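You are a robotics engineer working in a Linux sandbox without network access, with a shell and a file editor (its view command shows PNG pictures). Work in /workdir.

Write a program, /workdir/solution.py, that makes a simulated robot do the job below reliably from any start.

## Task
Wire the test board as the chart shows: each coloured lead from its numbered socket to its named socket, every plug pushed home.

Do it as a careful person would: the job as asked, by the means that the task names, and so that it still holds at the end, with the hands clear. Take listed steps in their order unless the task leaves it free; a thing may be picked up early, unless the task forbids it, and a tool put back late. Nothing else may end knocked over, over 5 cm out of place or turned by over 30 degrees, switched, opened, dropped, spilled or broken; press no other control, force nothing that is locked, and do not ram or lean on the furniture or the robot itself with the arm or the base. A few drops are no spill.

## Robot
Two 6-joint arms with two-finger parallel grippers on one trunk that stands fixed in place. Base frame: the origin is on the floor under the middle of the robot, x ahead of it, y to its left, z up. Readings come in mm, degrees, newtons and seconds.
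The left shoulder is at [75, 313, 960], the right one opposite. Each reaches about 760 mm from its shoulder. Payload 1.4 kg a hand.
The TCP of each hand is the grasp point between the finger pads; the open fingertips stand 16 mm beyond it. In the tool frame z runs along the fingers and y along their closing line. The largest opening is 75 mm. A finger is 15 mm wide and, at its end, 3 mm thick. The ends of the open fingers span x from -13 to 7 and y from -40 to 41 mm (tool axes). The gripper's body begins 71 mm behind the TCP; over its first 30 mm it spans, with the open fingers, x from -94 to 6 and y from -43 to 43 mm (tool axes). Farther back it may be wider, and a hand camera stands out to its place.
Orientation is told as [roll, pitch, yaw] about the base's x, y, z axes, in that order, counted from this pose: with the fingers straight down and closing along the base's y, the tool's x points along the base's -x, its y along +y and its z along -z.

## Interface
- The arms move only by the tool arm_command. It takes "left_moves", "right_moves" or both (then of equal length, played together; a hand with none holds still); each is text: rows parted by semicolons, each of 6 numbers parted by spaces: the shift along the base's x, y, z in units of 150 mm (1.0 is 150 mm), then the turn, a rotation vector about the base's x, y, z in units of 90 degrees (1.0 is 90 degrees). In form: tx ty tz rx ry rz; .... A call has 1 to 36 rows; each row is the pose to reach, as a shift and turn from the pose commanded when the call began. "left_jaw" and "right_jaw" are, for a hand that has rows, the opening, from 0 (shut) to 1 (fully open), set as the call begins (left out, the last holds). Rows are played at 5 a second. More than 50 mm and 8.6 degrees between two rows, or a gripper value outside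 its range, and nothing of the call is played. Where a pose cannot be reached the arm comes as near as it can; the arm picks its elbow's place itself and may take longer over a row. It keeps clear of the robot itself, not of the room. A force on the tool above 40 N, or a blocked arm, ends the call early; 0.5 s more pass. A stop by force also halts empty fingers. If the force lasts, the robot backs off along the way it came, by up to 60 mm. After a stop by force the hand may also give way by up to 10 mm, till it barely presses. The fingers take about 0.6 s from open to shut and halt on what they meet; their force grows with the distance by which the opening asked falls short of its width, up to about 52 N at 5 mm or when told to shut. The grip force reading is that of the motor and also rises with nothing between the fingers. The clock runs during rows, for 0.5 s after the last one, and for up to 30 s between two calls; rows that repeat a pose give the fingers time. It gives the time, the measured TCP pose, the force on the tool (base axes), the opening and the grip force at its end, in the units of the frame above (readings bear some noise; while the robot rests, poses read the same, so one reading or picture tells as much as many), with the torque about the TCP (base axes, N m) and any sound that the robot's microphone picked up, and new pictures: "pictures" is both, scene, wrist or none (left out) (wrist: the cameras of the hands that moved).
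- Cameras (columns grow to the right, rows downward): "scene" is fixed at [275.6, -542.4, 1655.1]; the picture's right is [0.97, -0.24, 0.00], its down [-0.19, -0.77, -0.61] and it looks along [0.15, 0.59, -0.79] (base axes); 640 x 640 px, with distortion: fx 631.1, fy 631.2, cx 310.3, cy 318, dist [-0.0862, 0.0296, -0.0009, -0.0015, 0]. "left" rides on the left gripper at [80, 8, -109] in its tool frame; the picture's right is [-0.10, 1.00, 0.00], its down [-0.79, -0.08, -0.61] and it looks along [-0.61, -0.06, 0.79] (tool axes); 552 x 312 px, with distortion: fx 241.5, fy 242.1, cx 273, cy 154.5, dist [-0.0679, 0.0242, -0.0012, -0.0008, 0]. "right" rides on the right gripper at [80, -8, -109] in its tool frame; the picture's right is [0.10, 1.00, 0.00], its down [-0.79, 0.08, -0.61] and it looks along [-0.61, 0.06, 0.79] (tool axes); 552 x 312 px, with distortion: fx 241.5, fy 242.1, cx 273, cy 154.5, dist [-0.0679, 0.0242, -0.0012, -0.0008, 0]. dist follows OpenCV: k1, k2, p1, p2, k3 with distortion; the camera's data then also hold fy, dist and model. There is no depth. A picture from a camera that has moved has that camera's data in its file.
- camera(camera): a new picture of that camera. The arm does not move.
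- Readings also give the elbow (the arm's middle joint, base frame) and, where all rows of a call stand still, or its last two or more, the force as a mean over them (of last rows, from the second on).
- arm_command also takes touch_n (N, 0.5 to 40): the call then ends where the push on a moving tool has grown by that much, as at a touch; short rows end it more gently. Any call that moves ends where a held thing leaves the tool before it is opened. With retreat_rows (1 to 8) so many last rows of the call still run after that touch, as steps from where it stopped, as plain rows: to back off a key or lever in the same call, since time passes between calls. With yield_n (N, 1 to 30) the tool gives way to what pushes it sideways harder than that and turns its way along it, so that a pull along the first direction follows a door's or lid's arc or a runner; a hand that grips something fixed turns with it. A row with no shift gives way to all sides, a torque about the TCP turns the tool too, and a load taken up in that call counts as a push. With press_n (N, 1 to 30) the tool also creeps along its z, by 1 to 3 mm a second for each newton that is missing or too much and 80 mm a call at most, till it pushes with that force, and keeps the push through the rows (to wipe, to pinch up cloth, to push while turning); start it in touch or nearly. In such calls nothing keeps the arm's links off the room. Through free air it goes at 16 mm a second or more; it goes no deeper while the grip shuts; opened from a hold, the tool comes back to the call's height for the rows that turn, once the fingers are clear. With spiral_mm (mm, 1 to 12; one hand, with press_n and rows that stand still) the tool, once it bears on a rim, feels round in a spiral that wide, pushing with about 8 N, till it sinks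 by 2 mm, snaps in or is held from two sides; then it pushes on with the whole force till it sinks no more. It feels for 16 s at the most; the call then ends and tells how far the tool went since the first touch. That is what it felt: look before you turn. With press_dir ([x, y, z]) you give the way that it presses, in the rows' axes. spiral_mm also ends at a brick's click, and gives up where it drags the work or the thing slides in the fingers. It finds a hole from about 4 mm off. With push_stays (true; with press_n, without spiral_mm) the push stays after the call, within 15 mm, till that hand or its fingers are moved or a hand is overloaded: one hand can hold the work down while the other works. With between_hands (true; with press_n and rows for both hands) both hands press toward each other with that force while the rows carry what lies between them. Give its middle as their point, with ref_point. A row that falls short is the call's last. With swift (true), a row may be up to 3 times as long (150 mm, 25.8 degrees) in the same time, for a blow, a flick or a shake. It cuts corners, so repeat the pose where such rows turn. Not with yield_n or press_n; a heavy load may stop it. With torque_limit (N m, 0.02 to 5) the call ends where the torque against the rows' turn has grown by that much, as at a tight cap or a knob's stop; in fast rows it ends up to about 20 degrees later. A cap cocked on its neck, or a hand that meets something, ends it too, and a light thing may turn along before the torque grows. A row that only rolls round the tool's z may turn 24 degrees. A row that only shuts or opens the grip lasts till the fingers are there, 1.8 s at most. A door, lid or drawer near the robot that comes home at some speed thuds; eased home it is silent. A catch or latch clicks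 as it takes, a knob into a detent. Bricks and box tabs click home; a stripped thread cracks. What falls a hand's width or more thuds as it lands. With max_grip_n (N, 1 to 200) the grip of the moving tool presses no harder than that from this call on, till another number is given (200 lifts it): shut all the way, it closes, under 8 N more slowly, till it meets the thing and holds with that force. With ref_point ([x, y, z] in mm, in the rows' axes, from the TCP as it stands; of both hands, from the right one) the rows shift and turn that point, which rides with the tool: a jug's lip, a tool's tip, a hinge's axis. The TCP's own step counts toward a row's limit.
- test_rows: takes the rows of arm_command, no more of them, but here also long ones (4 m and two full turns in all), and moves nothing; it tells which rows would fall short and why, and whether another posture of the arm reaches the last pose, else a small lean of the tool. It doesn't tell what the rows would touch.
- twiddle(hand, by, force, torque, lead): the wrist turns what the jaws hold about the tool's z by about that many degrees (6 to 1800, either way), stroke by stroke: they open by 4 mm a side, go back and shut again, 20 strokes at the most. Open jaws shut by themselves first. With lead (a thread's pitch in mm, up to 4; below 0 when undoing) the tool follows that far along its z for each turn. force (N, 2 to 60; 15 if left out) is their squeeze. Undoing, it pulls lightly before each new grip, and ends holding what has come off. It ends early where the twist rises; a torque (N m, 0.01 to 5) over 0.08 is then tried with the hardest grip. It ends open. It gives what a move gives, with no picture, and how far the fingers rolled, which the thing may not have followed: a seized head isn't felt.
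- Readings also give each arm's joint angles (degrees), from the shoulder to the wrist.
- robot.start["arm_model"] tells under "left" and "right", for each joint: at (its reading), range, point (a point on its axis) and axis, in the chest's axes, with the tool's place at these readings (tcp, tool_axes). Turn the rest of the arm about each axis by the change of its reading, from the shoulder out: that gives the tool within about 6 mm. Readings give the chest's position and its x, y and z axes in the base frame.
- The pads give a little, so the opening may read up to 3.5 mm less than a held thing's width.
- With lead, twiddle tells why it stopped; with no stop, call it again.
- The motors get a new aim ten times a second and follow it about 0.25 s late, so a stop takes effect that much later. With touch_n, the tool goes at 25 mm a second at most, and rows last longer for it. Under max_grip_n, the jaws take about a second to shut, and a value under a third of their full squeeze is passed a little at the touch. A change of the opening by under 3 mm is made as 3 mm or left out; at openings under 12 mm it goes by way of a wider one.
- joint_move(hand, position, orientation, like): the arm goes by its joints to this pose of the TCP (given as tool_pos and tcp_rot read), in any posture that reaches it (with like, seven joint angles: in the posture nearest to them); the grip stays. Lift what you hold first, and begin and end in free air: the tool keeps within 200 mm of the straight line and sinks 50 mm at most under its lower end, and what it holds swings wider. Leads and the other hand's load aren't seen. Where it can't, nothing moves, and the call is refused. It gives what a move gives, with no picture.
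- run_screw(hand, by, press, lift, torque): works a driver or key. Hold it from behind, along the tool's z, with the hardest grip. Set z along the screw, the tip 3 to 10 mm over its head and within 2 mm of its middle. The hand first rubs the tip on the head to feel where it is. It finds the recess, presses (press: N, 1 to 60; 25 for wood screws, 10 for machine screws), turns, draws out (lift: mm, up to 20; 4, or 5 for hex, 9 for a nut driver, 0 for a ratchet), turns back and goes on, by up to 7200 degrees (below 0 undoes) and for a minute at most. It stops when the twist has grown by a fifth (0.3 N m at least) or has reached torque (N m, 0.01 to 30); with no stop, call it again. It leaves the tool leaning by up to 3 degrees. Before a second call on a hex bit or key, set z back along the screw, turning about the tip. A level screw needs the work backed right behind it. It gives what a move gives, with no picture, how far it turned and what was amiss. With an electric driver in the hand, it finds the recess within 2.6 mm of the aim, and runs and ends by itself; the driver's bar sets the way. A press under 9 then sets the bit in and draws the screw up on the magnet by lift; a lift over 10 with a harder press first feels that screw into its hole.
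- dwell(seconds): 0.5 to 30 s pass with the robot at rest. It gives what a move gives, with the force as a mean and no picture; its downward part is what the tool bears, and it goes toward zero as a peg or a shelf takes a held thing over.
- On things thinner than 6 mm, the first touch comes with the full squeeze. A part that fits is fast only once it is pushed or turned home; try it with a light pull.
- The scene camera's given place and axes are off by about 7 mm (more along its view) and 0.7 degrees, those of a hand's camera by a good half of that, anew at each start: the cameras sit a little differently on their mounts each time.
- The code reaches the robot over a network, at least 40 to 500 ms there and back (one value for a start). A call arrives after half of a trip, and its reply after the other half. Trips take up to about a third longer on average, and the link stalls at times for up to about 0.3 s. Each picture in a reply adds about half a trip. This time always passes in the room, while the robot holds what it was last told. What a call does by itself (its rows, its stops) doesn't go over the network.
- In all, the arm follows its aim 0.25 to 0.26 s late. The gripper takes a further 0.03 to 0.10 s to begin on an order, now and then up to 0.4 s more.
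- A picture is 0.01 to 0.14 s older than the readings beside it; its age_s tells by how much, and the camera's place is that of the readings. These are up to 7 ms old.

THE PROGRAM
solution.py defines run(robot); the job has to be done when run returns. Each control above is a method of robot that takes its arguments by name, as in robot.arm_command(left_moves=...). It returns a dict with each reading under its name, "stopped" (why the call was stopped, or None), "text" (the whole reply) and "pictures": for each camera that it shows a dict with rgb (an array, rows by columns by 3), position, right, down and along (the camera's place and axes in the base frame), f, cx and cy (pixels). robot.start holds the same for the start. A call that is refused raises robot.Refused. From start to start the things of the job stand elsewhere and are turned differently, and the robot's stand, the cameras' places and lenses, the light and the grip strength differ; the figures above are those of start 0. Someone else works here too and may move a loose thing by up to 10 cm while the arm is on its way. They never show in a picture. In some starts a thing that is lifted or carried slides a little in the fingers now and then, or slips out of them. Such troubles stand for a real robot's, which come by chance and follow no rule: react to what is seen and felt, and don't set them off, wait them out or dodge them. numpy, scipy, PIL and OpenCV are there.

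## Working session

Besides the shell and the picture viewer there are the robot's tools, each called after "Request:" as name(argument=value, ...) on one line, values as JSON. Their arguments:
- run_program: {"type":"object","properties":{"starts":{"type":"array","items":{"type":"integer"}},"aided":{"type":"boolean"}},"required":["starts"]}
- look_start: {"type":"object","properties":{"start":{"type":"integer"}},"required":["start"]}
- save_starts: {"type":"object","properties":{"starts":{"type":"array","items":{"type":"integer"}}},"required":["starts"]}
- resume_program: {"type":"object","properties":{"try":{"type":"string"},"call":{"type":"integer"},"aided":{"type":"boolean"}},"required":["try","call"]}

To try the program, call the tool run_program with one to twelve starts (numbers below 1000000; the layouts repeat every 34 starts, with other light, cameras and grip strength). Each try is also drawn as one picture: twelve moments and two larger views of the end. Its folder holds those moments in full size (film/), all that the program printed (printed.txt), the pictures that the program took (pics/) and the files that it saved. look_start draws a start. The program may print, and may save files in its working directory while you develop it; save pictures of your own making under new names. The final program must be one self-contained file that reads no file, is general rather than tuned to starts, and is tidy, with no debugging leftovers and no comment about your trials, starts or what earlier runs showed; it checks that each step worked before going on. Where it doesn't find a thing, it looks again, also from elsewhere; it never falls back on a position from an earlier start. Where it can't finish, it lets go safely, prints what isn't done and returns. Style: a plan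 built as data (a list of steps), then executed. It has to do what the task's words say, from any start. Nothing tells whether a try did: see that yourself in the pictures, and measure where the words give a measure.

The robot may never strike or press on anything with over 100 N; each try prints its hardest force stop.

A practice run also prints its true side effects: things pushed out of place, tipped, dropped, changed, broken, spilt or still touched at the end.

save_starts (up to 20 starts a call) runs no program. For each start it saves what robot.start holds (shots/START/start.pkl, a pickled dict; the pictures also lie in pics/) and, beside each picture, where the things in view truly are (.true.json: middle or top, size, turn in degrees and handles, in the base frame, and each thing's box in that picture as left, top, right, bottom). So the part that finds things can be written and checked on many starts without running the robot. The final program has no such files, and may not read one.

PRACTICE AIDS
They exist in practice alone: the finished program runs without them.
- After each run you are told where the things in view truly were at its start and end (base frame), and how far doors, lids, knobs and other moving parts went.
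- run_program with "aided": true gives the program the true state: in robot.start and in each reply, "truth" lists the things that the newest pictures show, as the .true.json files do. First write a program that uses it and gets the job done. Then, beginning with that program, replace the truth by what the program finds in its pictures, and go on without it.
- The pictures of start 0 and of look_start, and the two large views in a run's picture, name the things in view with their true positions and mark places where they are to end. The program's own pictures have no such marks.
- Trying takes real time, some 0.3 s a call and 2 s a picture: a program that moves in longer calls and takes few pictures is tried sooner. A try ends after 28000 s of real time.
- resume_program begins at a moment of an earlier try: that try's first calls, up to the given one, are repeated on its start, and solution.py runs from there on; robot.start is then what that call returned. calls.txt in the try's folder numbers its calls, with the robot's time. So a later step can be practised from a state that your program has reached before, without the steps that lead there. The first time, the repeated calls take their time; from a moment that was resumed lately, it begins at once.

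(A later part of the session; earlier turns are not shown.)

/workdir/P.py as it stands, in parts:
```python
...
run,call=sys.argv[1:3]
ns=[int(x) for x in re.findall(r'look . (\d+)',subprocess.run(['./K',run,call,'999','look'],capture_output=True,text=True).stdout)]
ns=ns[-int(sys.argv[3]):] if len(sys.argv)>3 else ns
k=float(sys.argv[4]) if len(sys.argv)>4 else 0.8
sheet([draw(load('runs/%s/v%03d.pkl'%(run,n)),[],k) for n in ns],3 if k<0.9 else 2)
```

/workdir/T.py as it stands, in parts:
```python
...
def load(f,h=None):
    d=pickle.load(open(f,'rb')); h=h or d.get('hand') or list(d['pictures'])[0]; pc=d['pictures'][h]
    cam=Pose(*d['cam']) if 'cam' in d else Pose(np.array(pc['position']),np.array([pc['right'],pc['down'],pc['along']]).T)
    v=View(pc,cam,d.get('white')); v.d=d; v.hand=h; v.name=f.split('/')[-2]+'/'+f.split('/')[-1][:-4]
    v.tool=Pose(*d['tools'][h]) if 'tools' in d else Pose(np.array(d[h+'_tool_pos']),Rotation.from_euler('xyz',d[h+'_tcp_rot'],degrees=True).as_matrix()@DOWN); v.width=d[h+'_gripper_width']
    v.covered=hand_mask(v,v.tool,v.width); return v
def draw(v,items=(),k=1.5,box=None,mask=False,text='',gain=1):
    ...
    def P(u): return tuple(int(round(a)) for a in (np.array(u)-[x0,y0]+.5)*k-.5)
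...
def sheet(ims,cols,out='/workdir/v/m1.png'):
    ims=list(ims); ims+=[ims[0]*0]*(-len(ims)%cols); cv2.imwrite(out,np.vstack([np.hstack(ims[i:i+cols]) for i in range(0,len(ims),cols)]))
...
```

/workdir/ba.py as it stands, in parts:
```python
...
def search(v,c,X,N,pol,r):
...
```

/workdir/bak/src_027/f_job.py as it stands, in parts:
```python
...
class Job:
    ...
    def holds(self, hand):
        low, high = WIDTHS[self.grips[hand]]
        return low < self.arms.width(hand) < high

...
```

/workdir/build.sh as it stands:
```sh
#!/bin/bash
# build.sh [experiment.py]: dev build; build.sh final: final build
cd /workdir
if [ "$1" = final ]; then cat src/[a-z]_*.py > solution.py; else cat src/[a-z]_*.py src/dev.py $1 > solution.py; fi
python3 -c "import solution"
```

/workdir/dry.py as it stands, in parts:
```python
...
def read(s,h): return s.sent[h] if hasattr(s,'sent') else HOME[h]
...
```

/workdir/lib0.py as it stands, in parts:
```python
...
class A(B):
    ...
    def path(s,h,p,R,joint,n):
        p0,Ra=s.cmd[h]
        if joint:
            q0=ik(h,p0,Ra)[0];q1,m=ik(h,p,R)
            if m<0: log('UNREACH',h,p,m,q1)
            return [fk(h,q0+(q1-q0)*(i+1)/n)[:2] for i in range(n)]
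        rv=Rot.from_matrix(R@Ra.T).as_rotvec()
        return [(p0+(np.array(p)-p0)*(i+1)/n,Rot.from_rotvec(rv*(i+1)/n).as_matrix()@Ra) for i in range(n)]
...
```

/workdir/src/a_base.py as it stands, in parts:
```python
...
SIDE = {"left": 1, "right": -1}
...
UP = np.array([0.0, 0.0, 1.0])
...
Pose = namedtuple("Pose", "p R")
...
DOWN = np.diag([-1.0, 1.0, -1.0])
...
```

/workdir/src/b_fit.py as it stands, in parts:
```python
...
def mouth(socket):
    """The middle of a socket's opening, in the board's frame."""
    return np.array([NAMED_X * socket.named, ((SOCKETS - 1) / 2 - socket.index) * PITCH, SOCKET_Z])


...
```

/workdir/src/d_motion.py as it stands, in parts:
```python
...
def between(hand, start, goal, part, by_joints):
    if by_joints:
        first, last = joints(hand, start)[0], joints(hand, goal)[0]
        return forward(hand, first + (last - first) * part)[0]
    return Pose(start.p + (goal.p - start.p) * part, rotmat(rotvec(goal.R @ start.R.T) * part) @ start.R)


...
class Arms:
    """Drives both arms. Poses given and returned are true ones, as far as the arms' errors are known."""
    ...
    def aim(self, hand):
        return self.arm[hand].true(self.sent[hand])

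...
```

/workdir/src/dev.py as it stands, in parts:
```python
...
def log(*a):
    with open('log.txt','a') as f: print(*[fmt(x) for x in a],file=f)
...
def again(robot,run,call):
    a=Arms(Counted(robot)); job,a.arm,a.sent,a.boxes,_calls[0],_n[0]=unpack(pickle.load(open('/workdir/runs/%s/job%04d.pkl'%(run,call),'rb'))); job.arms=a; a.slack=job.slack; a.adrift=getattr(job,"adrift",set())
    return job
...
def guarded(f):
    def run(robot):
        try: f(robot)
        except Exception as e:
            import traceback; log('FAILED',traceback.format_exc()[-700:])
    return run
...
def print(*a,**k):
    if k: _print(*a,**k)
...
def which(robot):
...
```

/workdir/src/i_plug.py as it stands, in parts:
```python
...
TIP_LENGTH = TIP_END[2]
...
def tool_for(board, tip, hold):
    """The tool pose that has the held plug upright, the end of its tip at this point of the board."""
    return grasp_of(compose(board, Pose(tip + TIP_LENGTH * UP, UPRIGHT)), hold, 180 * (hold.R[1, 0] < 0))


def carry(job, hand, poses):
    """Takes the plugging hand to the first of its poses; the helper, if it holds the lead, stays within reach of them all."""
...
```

View /workdir/runs/039_start0/film.png

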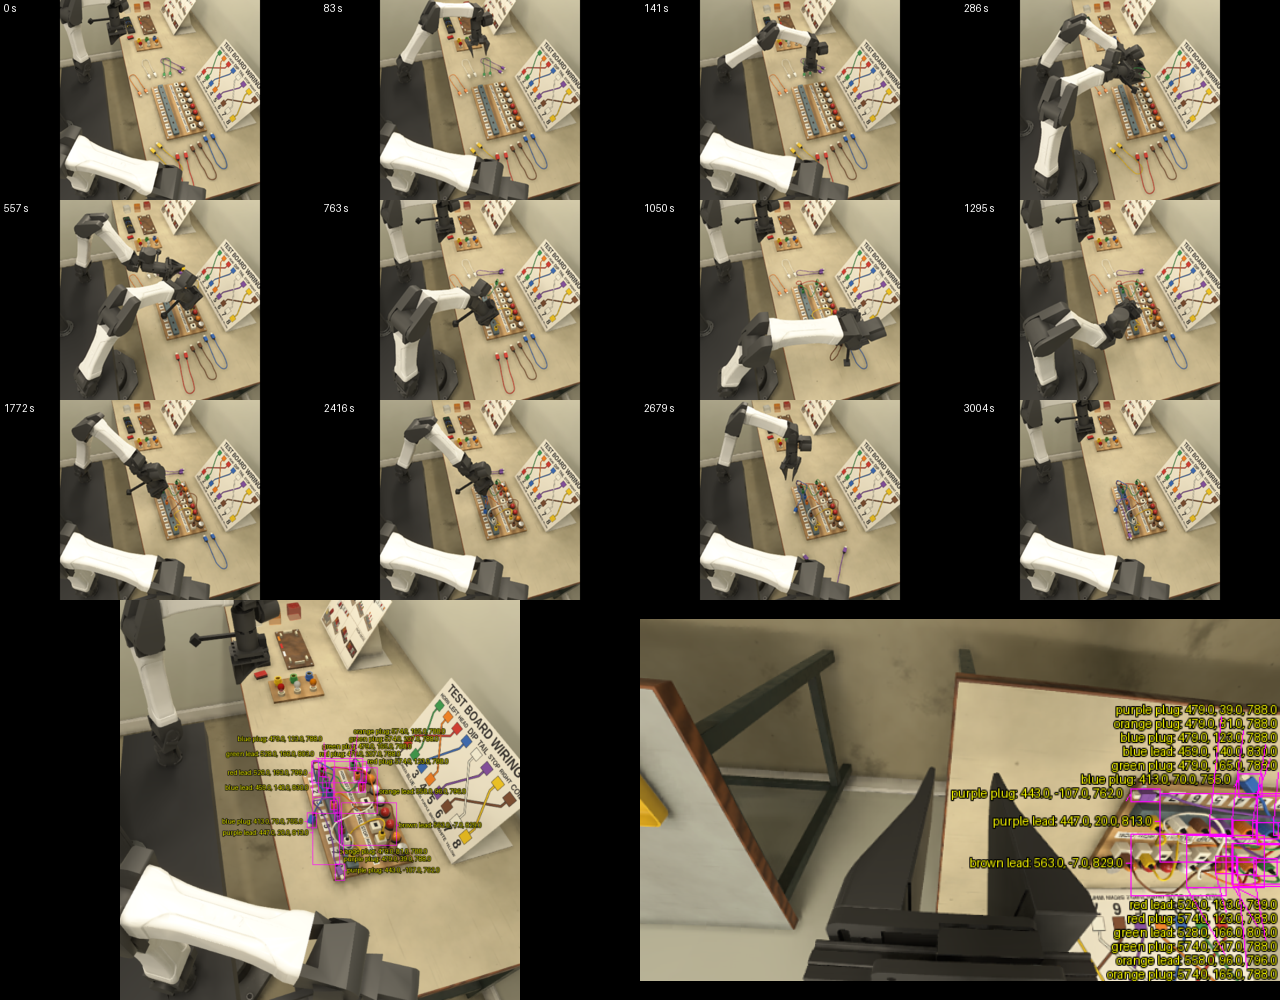

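```bash
cd /workdir; grep -E "KEEP|look|seen_in" runs/039_start0/log.txt | sed -n '/plug_in blue left call 1167/,/call 1252/p' | sed -E "s/, / /g; s/\.0//g; s/ plug'//g; s/[()']//g" | cut -c1-150; ./K 039_start0 1197 20 mv 150
```

```text
KEEP plug_in blue left call 1167 real 23:07:38 t 2302.6 {left: neck right: front}
  look l 196 [blue [577 80 814] -90 0 blue [539 -51 995] 177 87]
  look l 197 [blue [575 85 798] -90 0 blue [539 -51 995] 178 87]
  look l 198 [blue [539 -46 994] 179 87]
seen_in 0.1s blue True 3 0.68
KEEP take_from_helper blue left call 1197 real 23:08:24 t 2353.6 {right: front}
  look r 199 [blue [538 -46 994] 179 87]
  look r 200 [blue [420 138 796] -121 11 blue [441 30 962] 171 77]
  look l 201 [blue [419 137 796] -121 12 blue [441 30 962] 171 77]
  look l 202 [blue [428 110 786] -135 10 blue [441 30 962] 171 77]
KEEP plug_in blue left call 1211 real 23:08:54 t 2388.4 {left: neck}
  look l 203 [blue [455 30 774] -77 37 blue [483 122 815] -92 0]
  look l 204 [blue [456 34 774] -81 35 blue [482 128 798] -90 1]
  look l 205 
seen_in 0.1s blue False 2 -0.41
KEEP pick_up purple left call 1252 real 23:09:57 t 2457.5 {}
mv l [494.9 90.2 855.9] [0.9 -29.6 -1.2] err [-16.8 3.9 -13.7] F [3.6 -3.4 -11.2] w 30.8
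mv r [446.9 7.6 960.3] [-77.3 -10.1 122.5] err [1.3 -0.8 -0.3] F [2.34 2.09 0] w 14.8
mv l [414.5 111.9 973.8] [83.6 -15.6 -164.8] err [-0.3 -0.4 -0.5] F [2.52 -1.19 -1.21] w 29.5
mv l [427.8 74 969.2] [83.6 -16.7 -165.4] err [0.2 -0.1 2] F [-2.01 1.4 0.25] w 29.7
mv l [432.7 48.7 962.8] [84.9 -17.2 -165.3] err [1 -0 0.2] F [-2.03 1.8 1.87] w 29.7
mv l [432.6 48.9 964.6] [85.2 -16.7 -165.4] err [1.7 0.2 0.4] F [1.13 -0.09 1.16] w 29.7
mv l [432.7 49 964.6] [85.2 -16.4 -165.5] err [1.8 0.4 0.4] F [0.3 0.26 1.65] w 15.4
mv r [446.4 8.4 961.5] [-77.5 -10.1 122.5] err [0.8 -0 0.9] F [0.43 -0.08 0.41] w 29.8
mv r [390.9 -31.1 976.9] [-78 -10.3 123.1] err [1.5 -0.3 2] F [2 1.7 -1] w 29.8
mv r [279.1 -430.7 1001.2] [-0.2 -0.3 -0.4] err [-0.9 -0.7 1.2] F [-2.61 1.1 -1.85] w 29.8
```

```bash
cd /workdir; ./K 039_start0 1167 5 mv 170;  ./K 039_start0 1403 5 mv 170; ./K 039_start0 1440 4 'look' 170;  cat > /tmp/p.py <<'EOF'
import sys; sys.path.insert(0,'/workdir')
from T import *
sheet([draw(load('runs/039_start0/v%03d.pkl'%n),[],1.1) for n in map(int,sys.argv[1:])],2)
EOF
./K 039_start0 1403 4 'look' 170; python3 /tmp/p.py 196 198 199 200
```

```text
mv l [558.8 85.9 807.8] [-0.2 -34.6 0.8] err [21.6 -7.8 17.6] F [-1.27 -0.08 11.04] w 14.8
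mv l [556.8 86 802.8] [-0.3 -34.4 0.8] err [28.8 -10.8 19.7] F [-0.42 0.09 9.8] w 14.8  [heard: snap]
mv l [560.3 85.9 806.3] [-0.3 -34.9 0.9] err [3.7 -1.2 3] F [-3.9 1.6 1.1] w 14.8
mv l [557.4 87.4 804.8] [0.1 -34.3 0.8] err [0.9 0.3 1.5] F [-2.21 0.92 -0.61] w 27.8
mv l [494.7 90.7 854.9] [1.2 -29.4 -1.3] err [-17 4.4 -14.6] F [10.8 -6.5 -10.6] w 27.8
mv l [556.8 2 804] [0.3 -35.1 0.5] err [21.7 -10.4 21.3] F [-3.86 2.48 13.38] w 15
mv l [555.2 2.3 800.1] [0.3 -34.7 0.4] err [28 -13.6 24.4] F [0.26 -0.91 13.71] w 15  [heard: snap]
mv l [559.4 1.8 805] [0.1 -35.2 0.9] err [3.6 -1.3 3.8] F [3.8 -3.3 2.2] w 15
mv l [558.2 2.3 804.9] [0.3 -34.8 0.7] err [2.5 -0.8 3.7] F [-5.15 3.51 0.43] w 27.9
mv l [504.9 4.1 858.3] [1.4 -32 -1.3] err [-5.7 2.1 -8.9] F [9.4 -7.8 -7.8] w 28.1
look r 251 [purple [537 -134 991] 20 90]
look r 252 [purple [461 -17 815] 40 46 purple [441 -17 964] -6 77]
look l 253 [purple [461 -17 815] 40 46 purple [441 -17 964] -6 77]
look l 254 [purple [461 -24 802] 33 38 purple [441 -17 964] -6 77]
look l 248 [purple [582 -4 814] 90 1 purple [538 -137 992] 19 90]
look l 249 [purple [578 0 798] 91 1 purple [538 -136 992] 20 90]
look l 250 [purple [537 -134 991] 20 90]
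```

View /workdir/v/m1.png

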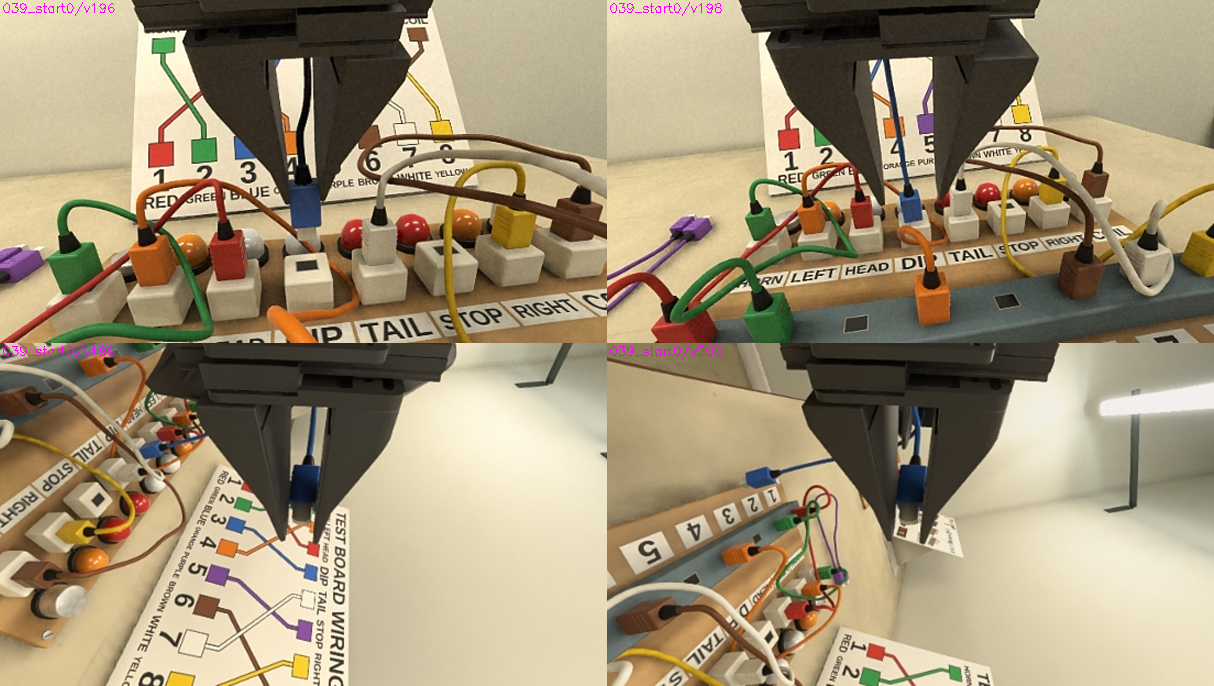

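```bash
cd /workdir; cat > firsts.py <<'EOF'
from T import *
import re
ims=[]
for run in sys.argv[1:]:
    step=None; L=open('runs/%s/log.txt'%run).read().split('KEEP ')
    for blk in L:
        head=blk.split('\n')[0]
        if head.startswith('plug_in') and 'front' in head:
            ns=re.findall(r'look . (\d+)',blk); F=re.findall(r' F (\[.*?\])',blk)
            for n in (ns[-1],):
                v=load('runs/%s/v%03d.pkl'%(run,int(n))); ims.append(draw(v,[],0.95,(160,60,380,300),text='')); cv2.putText(ims[-1],head.split()[1][:2]+' '+str(np.round(eval(F[-1])).astype(int)),(2,28),0,.45,(255,0,255),1)
sheet(ims,6)
EOF
python3 firsts.py 039_start0 039_start4 039_start13 039_start30
```

```text
(no output)
```

View /workdir/v/m1.png

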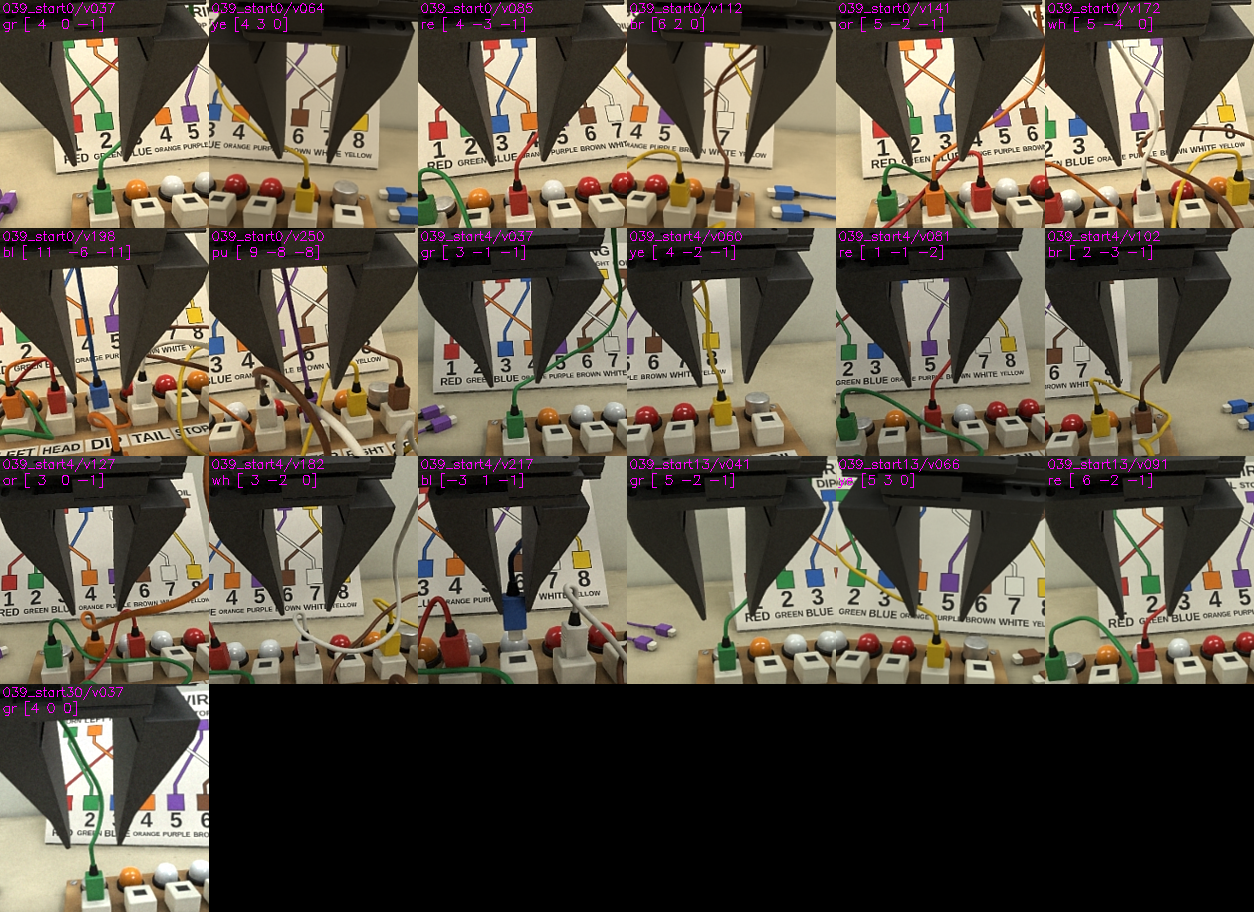

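```bash
cd /workdir; cat > paths.py <<'EOF'
from T import *
import re
def mv(l):
    m=re.match(r'\s+mv (.) t \S+ (\[.*?\]) (\[.*?\])',l)
    return m and ({'l':'left','r':'right'}[m[1]],Pose(np.array(eval(m[2])),Rotation.from_euler('xyz',eval(m[3]),degrees=True).as_matrix()@DOWN))
for run in sys.argv[1:]:
    L=open('runs/%s/log.txt'%run).read().split('KEEP ')
    for k,blk in enumerate(L):
        head=blk.split('\n')[0].split()
        if head[0]=='plug_in' and len(head)>12:
            A=head[2]; out=[]
            def d(P): return (P.R.T@-UP*[1,SIDE[A],1]).round(1)   # gravity in tool frame, y<0: inner
            take=[m for m in map(mv,L[k-2].split('\n')) if m and m[0]==A][-1][1]
            c=[m for m in map(mv,L[k-1].split('\n')) if m]
            hang=[p for h,p in c if h==A]; B=[p for h,p in c if h!=A][-1]
            car=[m for m in map(mv,blk.split('look')[0].split('\n')) if m]
            a=[p for h,p in car if h==A]; b=[p for h,p in car if h!=A]
            print(run[-2:],head[1][:2],A[0],'g:take',d(take),'hang',d(hang[0]),len(hang),'aside',d(hang[-1]),'B in A',*[(x.R.T@(y.p-x.p)*[1,SIDE[A],1]).round().astype(int) for x,y in [(hang[-1],B)]+list(zip(a,b))])
EOF
python3 paths.py 039_start0 039_start4 039_start13 039_start30 | sed -E 's/\[ +/[/g; s/ +/ /g; s/ \]/]/g'
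```

```text
t0 gr l g:take [-0. -1. 0.1] hang [-0.2 -0.9 -0.3] 2 aside [-0. -0.9 -0.3] B in A [-128 -227 21] [-84 -220 53] [-52 -157 -128]
t0 ye r g:take [0. -1. 0.1] hang [-0.2 -0.9 -0.3] 2 aside [-0.2 -0.9 -0.3] B in A [-169 -180 14] [-84 -176 0] [-96 -173 -45] [-85 -161 -102]
t0 re l g:take [-0.3 -0.9 -0.3] hang [-0.2 -0.9 -0.3] 2 aside [0. -0.9 -0.3] B in A [-131 -219 -12] [-117 -262 -12] [-37 -168 -53] [-54 -159 -127]
t0 br r g:take [0. -1. 0.1] hang [-0.2 -0.9 -0.3] 2 aside [-0.2 -0.9 -0.3] B in A [-161 -193 17] [-85 -163 -18] [-55 -159 -125]
t0 or l g:take [0. -1. 0.1] hang [-0.2 -0.9 -0.3] 2 aside [0. -0.9 -0.3] B in A [-132 -225 3] [-53 -160 -126]
t0 wh l g:take [0. -1. 0.1] hang [-0.2 -0.9 -0.3] 3 aside [-0. -0.9 -0.3] B in A [-116 -212 -2] [-96 -165 52] [-87 -174 -8] [-87 -161 -103]
t0 bl l g:take [-0.2 -0.9 -0.3] hang [-0.2 -0.9 -0.3] 2 aside [0. -0.9 -0.3] B in A [-119 -206 -5] [-69 -219 -43] [-52 -222 -79] [-51 -159 -125]
t0 pu l g:take [-0.3 -0.9 -0.3] hang [-0.2 -0.9 -0.3] 2 aside [0. -0.9 -0.3] B in A [-119 -205 -27] [-110 -193 -48] [-46 -165 -129] [-50 -159 -128]
t4 gr l g:take [0. -1. 0.1] hang [-0.2 -0.9 -0.3] 2 aside [-0. -0.9 -0.3] B in A [-129 -225 9] [-52 -158 -128]
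t4 ye l g:take [-0. -1. 0.1] hang [-0.2 -0.9 -0.3] 2 aside [-0. -0.9 -0.3] B in A [-137 -218 2] [-62 -208 -37] [-48 -159 -127]
t4 re l g:take [-0.3 -0.9 -0.3] hang [-0.2 -0.9 -0.3] 2 aside [0. -0.9 -0.3] B in A [-133 -223 -23] [-91 -183 -20] [-63 -167 -6] [-52 -159 -126]
t4 br l g:take [-0.3 -0.9 -0.3] hang [-0.2 -0.9 -0.3] 2 aside [0. -0.9 -0.3] B in A [-132 -219 -24] [-15 -182 -114] [-38 -190 -108]
t4 or l g:take [0.3 -1. -0.1] hang [-0.2 -0.9 -0.3] 2 aside [0. -0.9 -0.3] B in A [-32 -198 12] [-131 -200 -19] [-51 -159 -129]
t4 wh l g:take [0.3 -1. -0.1] hang [-0.2 -0.9 -0.3] 3 aside [-0. -0.9 -0.3] B in A [-55 -175 -33] [-125 -239 -10] [-31 -255 -109] [-51 -158 -129]
t4 bl l g:take [-0.3 -0.9 -0.3] hang [-0.2 -0.9 -0.3] 2 aside [0. -0.9 -0.3] B in A [-123 -215 6] [-39 -206 -12] [-72 -172 25] [-48 -160 -128]
13 gr l g:take [0. -1. -0.1] hang [-0.2 -0.9 -0.3] 2 aside [0. -0.9 -0.3] B in A [-126 -210 3] [-75 -198 -25] [-57 -161 -122]
13 ye r g:take [0. -1. 0.2] hang [-0.2 -0.9 -0.3] 2 aside [-0. -0.9 -0.3] B in A [-149 -204 -29] [-114 -175 5] [-49 -157 -129]
13 re l g:take [-0.3 -0.9 -0.3] hang [-0.2 -0.9 -0.3] 2 aside [0. -0.9 -0.3] B in A [-127 -213 -2] [-106 -169 -51] [-57 -160 -122]
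30 gr l g:take [0. -1. 0.1] hang [-0.2 -0.9 -0.3] 2 aside [-0.2 -0.9 -0.3] B in A [-165 -191 5] [-52 -159 -129]
```

```bash
cd /workdir; cat > exp.py <<'EOF'
_k=[0]
def snap(arms):
    pics=[arms.robot.camera(camera=c)['pictures'][c]['rgb'] for c in ('scene','left','right')]
    pickle.dump(pics,open('snap%02d.pkl'%_k[0],'wb')); _k[0]+=1
def go(r):
    job=again(r,*which(r)); snap(job.arms)
    _move=Arms.move
    def move(s,goals,by_joints=False,step=40.0,rest=0,**o):
        start={h:s.aim(h) for h in goals}
        for part in (1/3,2/3,1):
            _move(s,{h:between(h,start[h],goals[h],part,by_joints) for h in goals},by_joints,step,rest,**o); snap(s)
        return True
    Arms.move=move
    hand='left'; hole=mouth(job.lead.named)
    carry(job, hand, [tool_for(job.board, hole + z * UP, job.holds[hand]) for z in (45, -TIP_LENGTH)])
run=guarded(go)
EOF
./build.sh exp.py
```

```text
(no output)
```

Request:
resume_program(try="039_start30", call=102)

```text
start 30: the program ran to its end; ended at 217 s after 15 calls; force stops 0; side effects: tb green lead a is still touched; tb green lead b is still touched; tb green lead is still touched; picture: runs/040_start30/film.png
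truly, at the start (base frame, mm): red lead middle [312.0, -86.0, 744.0]; red plug middle [248.0, -17.0, 747.0], turned -17.0 degrees; red plug middle [288.0, -30.0, 747.0], turned -17.0 degrees; green lead middle [450.0, 444.0, 743.0]; green plug middle [424.0, 346.0, 747.0], turned 178.0 degrees; green plug middle [466.0, 345.0, 747.0], turned 178.0 degrees; blue lead middle [536.0, -216.0, 745.0]; blue plug middle [520.0, -114.0, 747.0], turned 1.0 degrees; blue plug middle [554.0, -123.0, 747.0], turned 5.0 degrees; orange lead middle [267.0, 479.0, 743.0]; orange plug middle [232.0, 383.0, 747.0], turned 169.0 degrees; orange plug middle [273.0, 379.0, 747.0], turned 173.0 degrees; purple lead middle [508.0, 492.0, 743.0]; purple plug middle [503.0, 391.0, 747.0], turned -171.0 degrees; purple plug middle [544.0, 397.0, 747.0], turned -171.0 degrees; brown lead middle [495.0, -211.0, 743.0]
truly, at the end (base frame, mm): red lead middle [312.0, -86.0, 744.0]; red plug middle [248.0, -17.0, 747.0], turned -17.0 degrees; green lead middle [476.0, 237.0, 967.0]; green plug middle [478.0, 254.0, 841.0], turned 90.0 degrees; green plug middle [441.0, 120.0, 992.0], turned 7.0 degrees; blue lead middle [536.0, -216.0, 745.0]; blue plug middle [520.0, -114.0, 747.0], turned 1.0 degrees; blue plug middle [554.0, -123.0, 747.0], turned 5.0 degrees; orange lead middle [267.0, 479.0, 743.0]; orange plug middle [232.0, 383.0, 747.0], turned 169.0 degrees; orange plug middle [273.0, 379.0, 747.0], turned 173.0 degrees; purple lead middle [508.0, 492.0, 743.0]; purple plug middle [503.0, 391.0, 747.0], turned -171.0 degrees; purple plug middle [544.0, 397.0, 747.0], turned -171.0 degrees; brown lead middle [495.0, -211.0, 743.0]; brown plug middle [423.0, -140.0, 747.0],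 turned 33.0 degrees
```

```bash
cd /workdir; cat > snaps.py <<'EOF'
from T import *
ims=[]
for f in sorted(glob.glob('runs/%s/snap*.pkl'%sys.argv[1]))[int(sys.argv[2]):int(sys.argv[3])]:
    s,l,r=[np.uint8(p)[...,::-1] for p in pickle.load(open(f,'rb'))]
    ims.append(np.vstack([cv2.resize(s[40:440,100:500],(400,400)),cv2.resize(l[::-1,::-1],(400,226)),cv2.resize(r[::-1,::-1],(400,226))]))
sheet(ims,4)
EOF
ls runs/040_start30; python3 snaps.py 040_start30 0 4
```

```text
calls.txt
film
film.png
log.txt
pics
printed.txt
snap00.pkl
snap01.pkl
snap02.pkl
snap03.pkl
solution.py
```

View /workdir/v/m1.png

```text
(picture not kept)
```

```bash
cd /workdir; cat > /tmp/p.py <<'EOF'
import sys; sys.path.insert(0,'/workdir')
from T import *
ims=[]
for f,(x,y) in zip(sorted(glob.glob('runs/040_start30/snap*.pkl')),((330,190),(270,200),(270,240),(240,250))):
    s=np.uint8(pickle.load(open(f,'rb'))[0])[...,::-1]
    ims.append(cv2.resize(np.uint8(255*(s[y-70:y+70,x-90:x+90]/255)**0.7),None,fx=3,fy=3,interpolation=cv2.INTER_CUBIC))
sheet(ims,2)
EOF
python3 /tmp/p.py
```

```text
(no output)
```

View /workdir/v/m1.png

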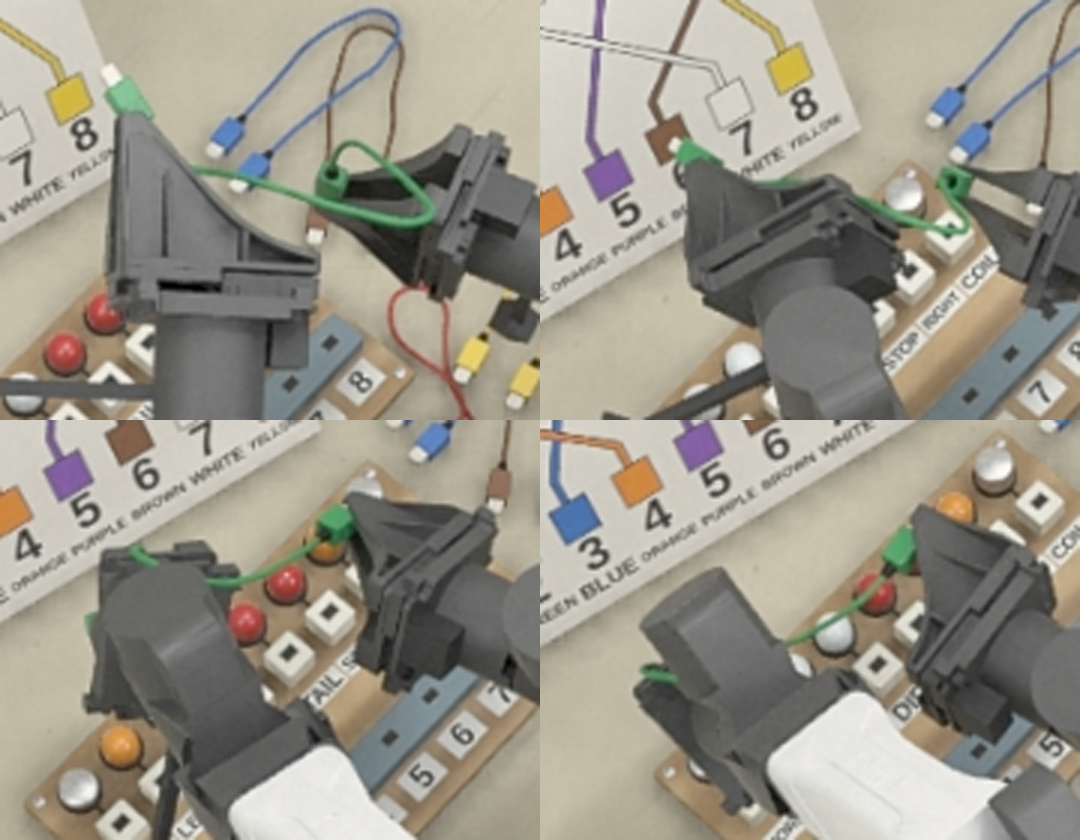

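```bash
cd /workdir
cat > ins.py <<'EOF'
import re,sys
for run in sys.argv[1:]:
    for blk in open('/workdir/runs/%s/log.txt'%run).read().split('KEEP ')[1:]:
        head=blk.split('\n')[0].split()
        if head[0]!='plug_in': continue
        out=[]; lev=None; n=0; mx=0
        for l in blk.split('\n'):
            if l.startswith('lower'):
                at=eval(re.search(r'at (\[.*?\])',l)[1]); b=eval(l.split('bears')[1])
                if abs(abs(at[1])-5)<0.01 and at[0]==0: lev=b; out.append('L%s'%b)
                else: out.append('%g:%s'%(at[0],'in' if b is None else '%d'%round((lev-b)/0.7)))
            elif l.startswith('held_plug') and (not out or out[-1][0] in 'P|'): out.append('s%.0f'%float(re.search(r'slant (\S+)',l)[1]))
            elif l.startswith('push_home'): out.append('P%s%d'%(l.split()[-1][0],mx))
            elif l.startswith('clear_s'): out.append('|')
            elif l.startswith('seen_in'): out.append('h'+l.split()[-1][:4])
            m=re.search(r' F \[\S+ \S+ (\S+)\]',l)
            if m: mx=max(mx,float(m[1]))
        print(run[-2:],head[1][:2],head[2][0],'N' if len(head)>12 else '#',head[4],' '.join(out))
EOF
python3 ins.py 039_start0 039_start4 039_start13 039_start30; tail -12 runs/039_start13/log.txt | cut -c1-200 | grep -vE "^ +[~^]"
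```

```text
t0 gr l N 106 s35 L-2.0 0.4:2 1.8:1 -1:in PT13 h0.09
t0 gr l # 162 s35 L-1.3 -1.2:in PT15 h-0.4
t0 ye r N 249 s34 L-4.1 0.8:0 2.2:-1 -0.6:1 3.6:1 -2:1 | s34 L-4.8 0.2:in PT12 h0.02
t0 ye r # 342 s35 L-2.7 -1.4:2 -0:in PT13 h0.58
t0 re l N 421 s35 L-1.3 -2:in PT13 h0.21
t0 re l # 468 s35 L-1.3 -2.2:in PT15 h0.07
t0 br r N 557 s35 L-4.8 0.1:-1 1.5:-1 -1.3:0 2.9:-1 -2.7:-1 | s35 L-4.8 -0.9:in PT12 h0.04
t0 br r # 644 s36 L-2.0 | s38 L-4.1 -3.4:in PT14 h-0.0
t0 or l N 761 s35 L-4.8 -0.7:-1 0.7:-1 -2.1:-1 2.1:-1 -3.5:0 | s36 L-3.4 0.1:2 1.5:2 -1.3:in PT11 h0.51
t0 or l # 857 s35 L-2.0 -0.9:-1 0.5:-1 -2.3:2 1.9:0 -3.7:in PT15 h-0.3
t0 wh l N 976 s35 L-4.1 -2.9:1 -1.5:in PT13 h0.13
t0 wh l # 1029 s35 L-0.6 -8.2:in PF31 | s37 L-2.7 -5:in PT31 h1.33
t0 bl l N 1167 s35 L-1.3 -1.4:in PT11 h0.68
t0 bl l # 1211 s36 L-4.1 -3.4:-1 -2:-1 -4.8:0 -0.6:in PT13 h-0.4
t0 pu l N 1403 s35 L-2.0 -5.4:2 -4:in PT13 hNone
t0 pu l # 1455 s36 L-3.4 -3.5:in PT13 h-0.5
t4 gr l N 101 s35 L-0.6 0.4:in PT12 h0.15
t4 gr l # 144 s19 L2.2 -2.6:in PT15 h-0.3
t4 ye l N 216 s35 L-2.0 -2.3:in PT11 h0.86
t4 ye l # 261 s20 L-0.6 -2:in PT13 h0.85
t4 re l N 337 s35 L0.8 -5.2:in PT15 h0.83
t4 re l # 379 s19 L-0.6 -1.2:2 0.2:in PT12 h0.03
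t4 br l N 460 s36 L0.1 -3.2:2 -1.8:1 -4.6:in PT11 h0.36
t4 br l # 510 s21 L2.2 -6.5:-1 -5.1:in PT12 h-0.3
t4 or l N 594 s35 L-0.6 -5.6:0 -4.2:0 -7:2 -2.8:1 -8.4:in PT15 h0.68
t4 or l # 651 s20 L0.1 -5.5:1 -4.1:2 -6.9:in PF29 | s19 L-5.5 -0.6:-1 0.8:1 -2:0 2.2:0 -3.4:1 | s21 L-4.1 -1.6:2 -0.2:0 -3:1 1.2:1 -4.4:2 |
t4 or l # 831 s22 L-0.6 -1.5:in PT24 h1.36
t4 wh l N 955 s35 L-2.7 -3.5:in PT11 hNone
t4 wh l # 1008 s19 L0.8 -7.8:in PF30 | s22 L-2.0 -5.1:-1 -3.7:0 -6.5:1 -2.3:-1 -7.9:in PF30 | s15 L-0.6 -7.6:2 -6.2:1 -9:1 -4.8:-1 -10.4:0 |
t4 wh l # 1167 s20 L-0.6 -6.9:in PT15 h0.62
t4 bl l N 1241 s36
13 gr l N 108 s35 L-2.7 1.3:in PT12 h0.05
13 gr l # 155 s35 L-2.0 -0.2:2 1.2:-1 -1.6:in PT15 h-0.3
13 ye r N 249 s34 L-3.4 -1.7:2 -0.3:0 -3.1:2 1.1:-1 -4.5:in PT13 h0.25
13 ye r # 310 s36 L-3.4 1.4:0 2.8:-1 0:in PT17 h-0.3
13 re l N 392 s35 L-2.7 -0.1:0 1.3:-1 -1.5:2 2.7:-1 -2.9:2 | s35 L-3.4 0.6:1 2:0 -0.8:2 3.4:-1 -2.2:2 | s35 L-2.0 0.7:in PT12 h0.22
13 re l # 526 s35 L-2.7 -2:2 -0.6:1 -3.4:2 0.8:-1 -4.8:-1 | s35 L-5.5 2.3:-1 3.7:-1 0.9:-1 5.1:-1 -0.5:-1 | s49
30 gr l N 102 s35 L-0.6 -1.7:2 -0.3:2 -3.1:in PT13 h0.15
  File "solution.py", line 871, in play
    reply = self.robot.arm_command(**request, **options)
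  File "solution.py", line 1980, in f
    def f(**a): _calls[0]+=1; return getattr(s.r,k)(**a)
    return self._answer()
Refused: row 2 steps farther than a row can; nothing moved
```

```bash
cd /workdir; cat > ins2.py <<'EOF'
import re,sys
import numpy as np
run,call=sys.argv[1:3]
for blk in open('/workdir/runs/%s/log.txt'%run).read().split('KEEP ')[1:]:
    head=blk.split('\n')[0].split()
    if head[0]!='plug_in' or head[4]!=call: continue
    buf=[]; ref=None; n=0
    for l in blk.split('\n'):
        m=re.match(r'\s+mv . t \S+ (\[.*?\]) (\[.*?\]) err (\[.*?\]) F (\[.*?\])',l)
        if m: buf.append([np.array(eval(m[k])) for k in (1,2,3,4)])
        if l.startswith(('lower','push_home')):
            ref=buf[-1][0] if ref is None else ref
            print(l.split('s ',1)[1].replace(', ',' ')[:34],'|',' '.join('%.1f/%.1f(%.0f,%.1f)'%((p-ref)[0],(p-ref)[2],F[0],F[2]) for p,r,e,F in buf[-(9 if l[0]=='p' else 6):]),'y%.1f'%(buf[-1][0]-ref)[1],'err',buf[-1][2]); buf=[]; n+=1
            if n>=int(sys.argv[3]): break
        elif l.startswith(('footing','held')): print(re.sub(r' centre.*','',l)); buf=[]
        elif 'look' in l: print(l[:12],end=' ')
EOF
python3 ins2.py 039_start0 249 8; echo; python3 ins2.py 039_start13 392 6; echo; python3 ins2.py 039_start0 1029 3
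```

```text
  look r 60  held_plug 0.0s 41.14 [8.9, -0.3, 27.8] slant 34.36 lean 0.56
at [0.0 -5.0 0.0] bears -4.1 | -0.1/1.6(0,2.5) 0.2/0.5(-3,0.8) 0.3/0.2(-4,2.0) 0.3/0.2(-4,2.4) 0.1/0.3(3,3.9) 0.0/0.0(2,5.6) y0.0 err [-0.4 -0.2  3.3]
  look r 61  held_plug 0.0s 44.81 [9.0, -0.2, 27.9] slant 34.62 lean 1.06
footing 0.2s [-0.8, -5.2, -0.3]
at [0.8 0.2 0.0] bears -4.1 | 0.6/2.7(-2,1.1) 0.0/-0.9(4,3.2) -0.1/-1.4(3,4.3) y4.9 err [-1.2 -0.6  1.9]
at [2.2 0.2 0.0] bears -3.4 | 0.6/-0.1(-5,0.8) 0.8/-1.0(-1,4.0) y4.5 err [-1.7 -1.   1.6]
at [-0.6 0.2 0.0] bears -4.8 | -0.5/0.5(0,1.6) -0.1/-0.8(1,3.1) -0.1/-0.8(1,3.4) -0.3/-2.1(3,5.1) y6.0 err [-0.   0.6  1.9]
at [3.6 0.2 0.0] bears -4.8 | 2.8/2.3(0,1.2) 2.7/-0.4(2,4.2) 2.5/-0.7(-6,3.1) 2.6/-0.8(2,5.5) y4.7 err [-1.3 -0.7  3.2]
at [-2.0 0.2 0.0] bears -4.8 | -2.9/1.2(0,1.9) -2.5/-0.2(-7,2.9) -2.8/-0.2(-5,4.0) -2.7/-0.6(2,7.5) y3.7 err [-1.  -1.7  3.4]
  look r 62  held_plug 0.0s 47.99 [8.9, -0.1, 27.9] slant 34.15 lean 0.82
at [0.0 -5.0 0.0] bears -4.8 | 0.8/1.2(-5,0.2) 0.9/1.3(-2,1.0) 1.2/0.4(1,2.0) 1.2/0.4(1,2.3) 1.3/0.2(0,3.2) 1.1/0.2(3,4.2) y-0.6 err [0.1 0.  3. ]
  look r 63  held_plug 0.1s 40.64 [9.1, -0.1, 28.0] slant 34.9 lean 1.17
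footing 0.2s [-0.2, -4.8, -0.3]
at [0.2 -0.2 0.0] bears None | -0.1/1.8(0,2.2) 0.4/-0.9(-1,2.0) 0.2/-1.4(-3,2.6) 0.5/-1.7(1,4.7) 0.5/-1.7(2,3.9) y4.7 err [-0.7  0.5  2.5]

  look l 85  held_plug 0.0s 39.79 [9.8, 0.0, 26.7] slant 35.16 lean 0.73
at [0.0 5.0 0.0] bears -2.7 | -0.4/1.2(-3,0.4) -0.1/1.1(-2,1.8) 0.0/0.5(-1,2.7) 0.2/0.3(-5,3.4) 0.3/0.3(-5,3.9) 0.0/0.0(-1,5.3) y0.0 err [-0.5  0.1  3.1]
  look l 86  held_plug 0.0s 41.52 [10.2, 0.1, 27.1] slant 35.7 lean 0.91
footing 0.2s [0.1, 5.0, -0.3]
at [-0.1 -0.0 0.0] bears -2.7 | 0.6/3.1(-0,1.2) 0.5/0.4(0,3.5) 0.5/0.1(-1,6.2) y-4.9 err [0.3 0.1 3.2]
at [1.3 -0.0 0.0] bears -2.0 | 0.9/1.9(1,1.6) 0.9/-0.1(-2,5.7) y-5.2 err [-0.7 -0.   2.3]
at [-1.5 -0.0 0.0] bears -4.1 | -1.7/1.7(-0,1.6) -1.7/-0.7(-3,2.7) -1.7/-0.7(-2,3.5) -1.6/-1.3(-1,4.2) -1.7/-1.5(-2,6.5) y-5.6 err [-0.5 -0.5  3. ]
at [2.7 -0.0 0.0] bears -2.0 | 2.0/1.7(0,1.1) 2.2/0.2(-4,5.9) y-5.1 err [-0.8  0.1  2.6]
at [-2.9 -0.0 0.0] bears -4.1 | -3.0/1.4(-2,1.1) -1.8/-0.4(2,2.4) -1.7/-1.1(2,3.4) -1.8/-1.4(-3,3.4) -1.7/-1.4(-0,4.2) y-5.9 err [ 0.8 -0.9  3. ]

  look l 177 held_plug 0.0s 37.44 [9.5, 0.3, 27.4] slant 34.99 lean 1.22
at [0.0 5.0 0.0] bears -0.6 | -1.0/1.0(-2,0.5) -1.0/1.0(-3,1.8) 0.0/1.1(-4,0.9) -0.4/0.7(1,1.8) -0.2/0.5(-3,2.5) 0.0/0.0(-4,4.2) y0.0 err [0.9 0.8 4.3]
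  look l 178 held_plug 0.0s 38.37 [9.4, 0.1, 27.8] slant 33.93 lean 1.36
footing 0.1s [8.2, 5.3, -0.3]
at [-8.2 -0.3 0.0] bears None | -7.7/3.1(1,1.9) -5.0/0.6(3,2.1) -4.9/-0.6(2,3.8) -4.2/-0.8(-3,1.4) -4.2/-0.8(-3,1.2) y-4.2 err [4.7 2.  5. ]
False | -5.5/-4.6(-0,12.5) -5.7/-5.6(-0,16.0) -6.0/-6.6(-2,19.7) -8.0/-9.3(-3,23.4) -8.6/-11.5(-5,25.4) -9.7/-14.5(-3,24.9) -10.8/-16.4(0,27.7) -11.5/-17.4(-0,31.9) -2.5/-0.7(-2,0.2) y-1.4 err [1.8 2.8 2. ]
```

```bash
cd /workdir; cat > ins3.py <<'EOF'
from T import *
import re
ims=[]
for a in sys.argv[1:]:
    run,call=a.split(':')
    for blk in open('/workdir/runs/%s/log.txt'%run).read().split('KEEP ')[1:]:
        head=blk.split('\n')[0].split()
        if head[0]=='plug_in' and head[4]==call:
            for n in re.findall(r'look . (\d+)',blk)[:6]: ims.append(draw(load('runs/%s/v%03d.pkl'%(run,int(n))),[],2.1,(215,45,315,155)))
            ims+=[ims[0]*0]*(-len(ims)%6)
sheet(ims,6)
EOF
python3 ins3.py 039_start4:651 039_start4:1008 039_start0:1029 039_start13:526
```

```text
(no output)
```

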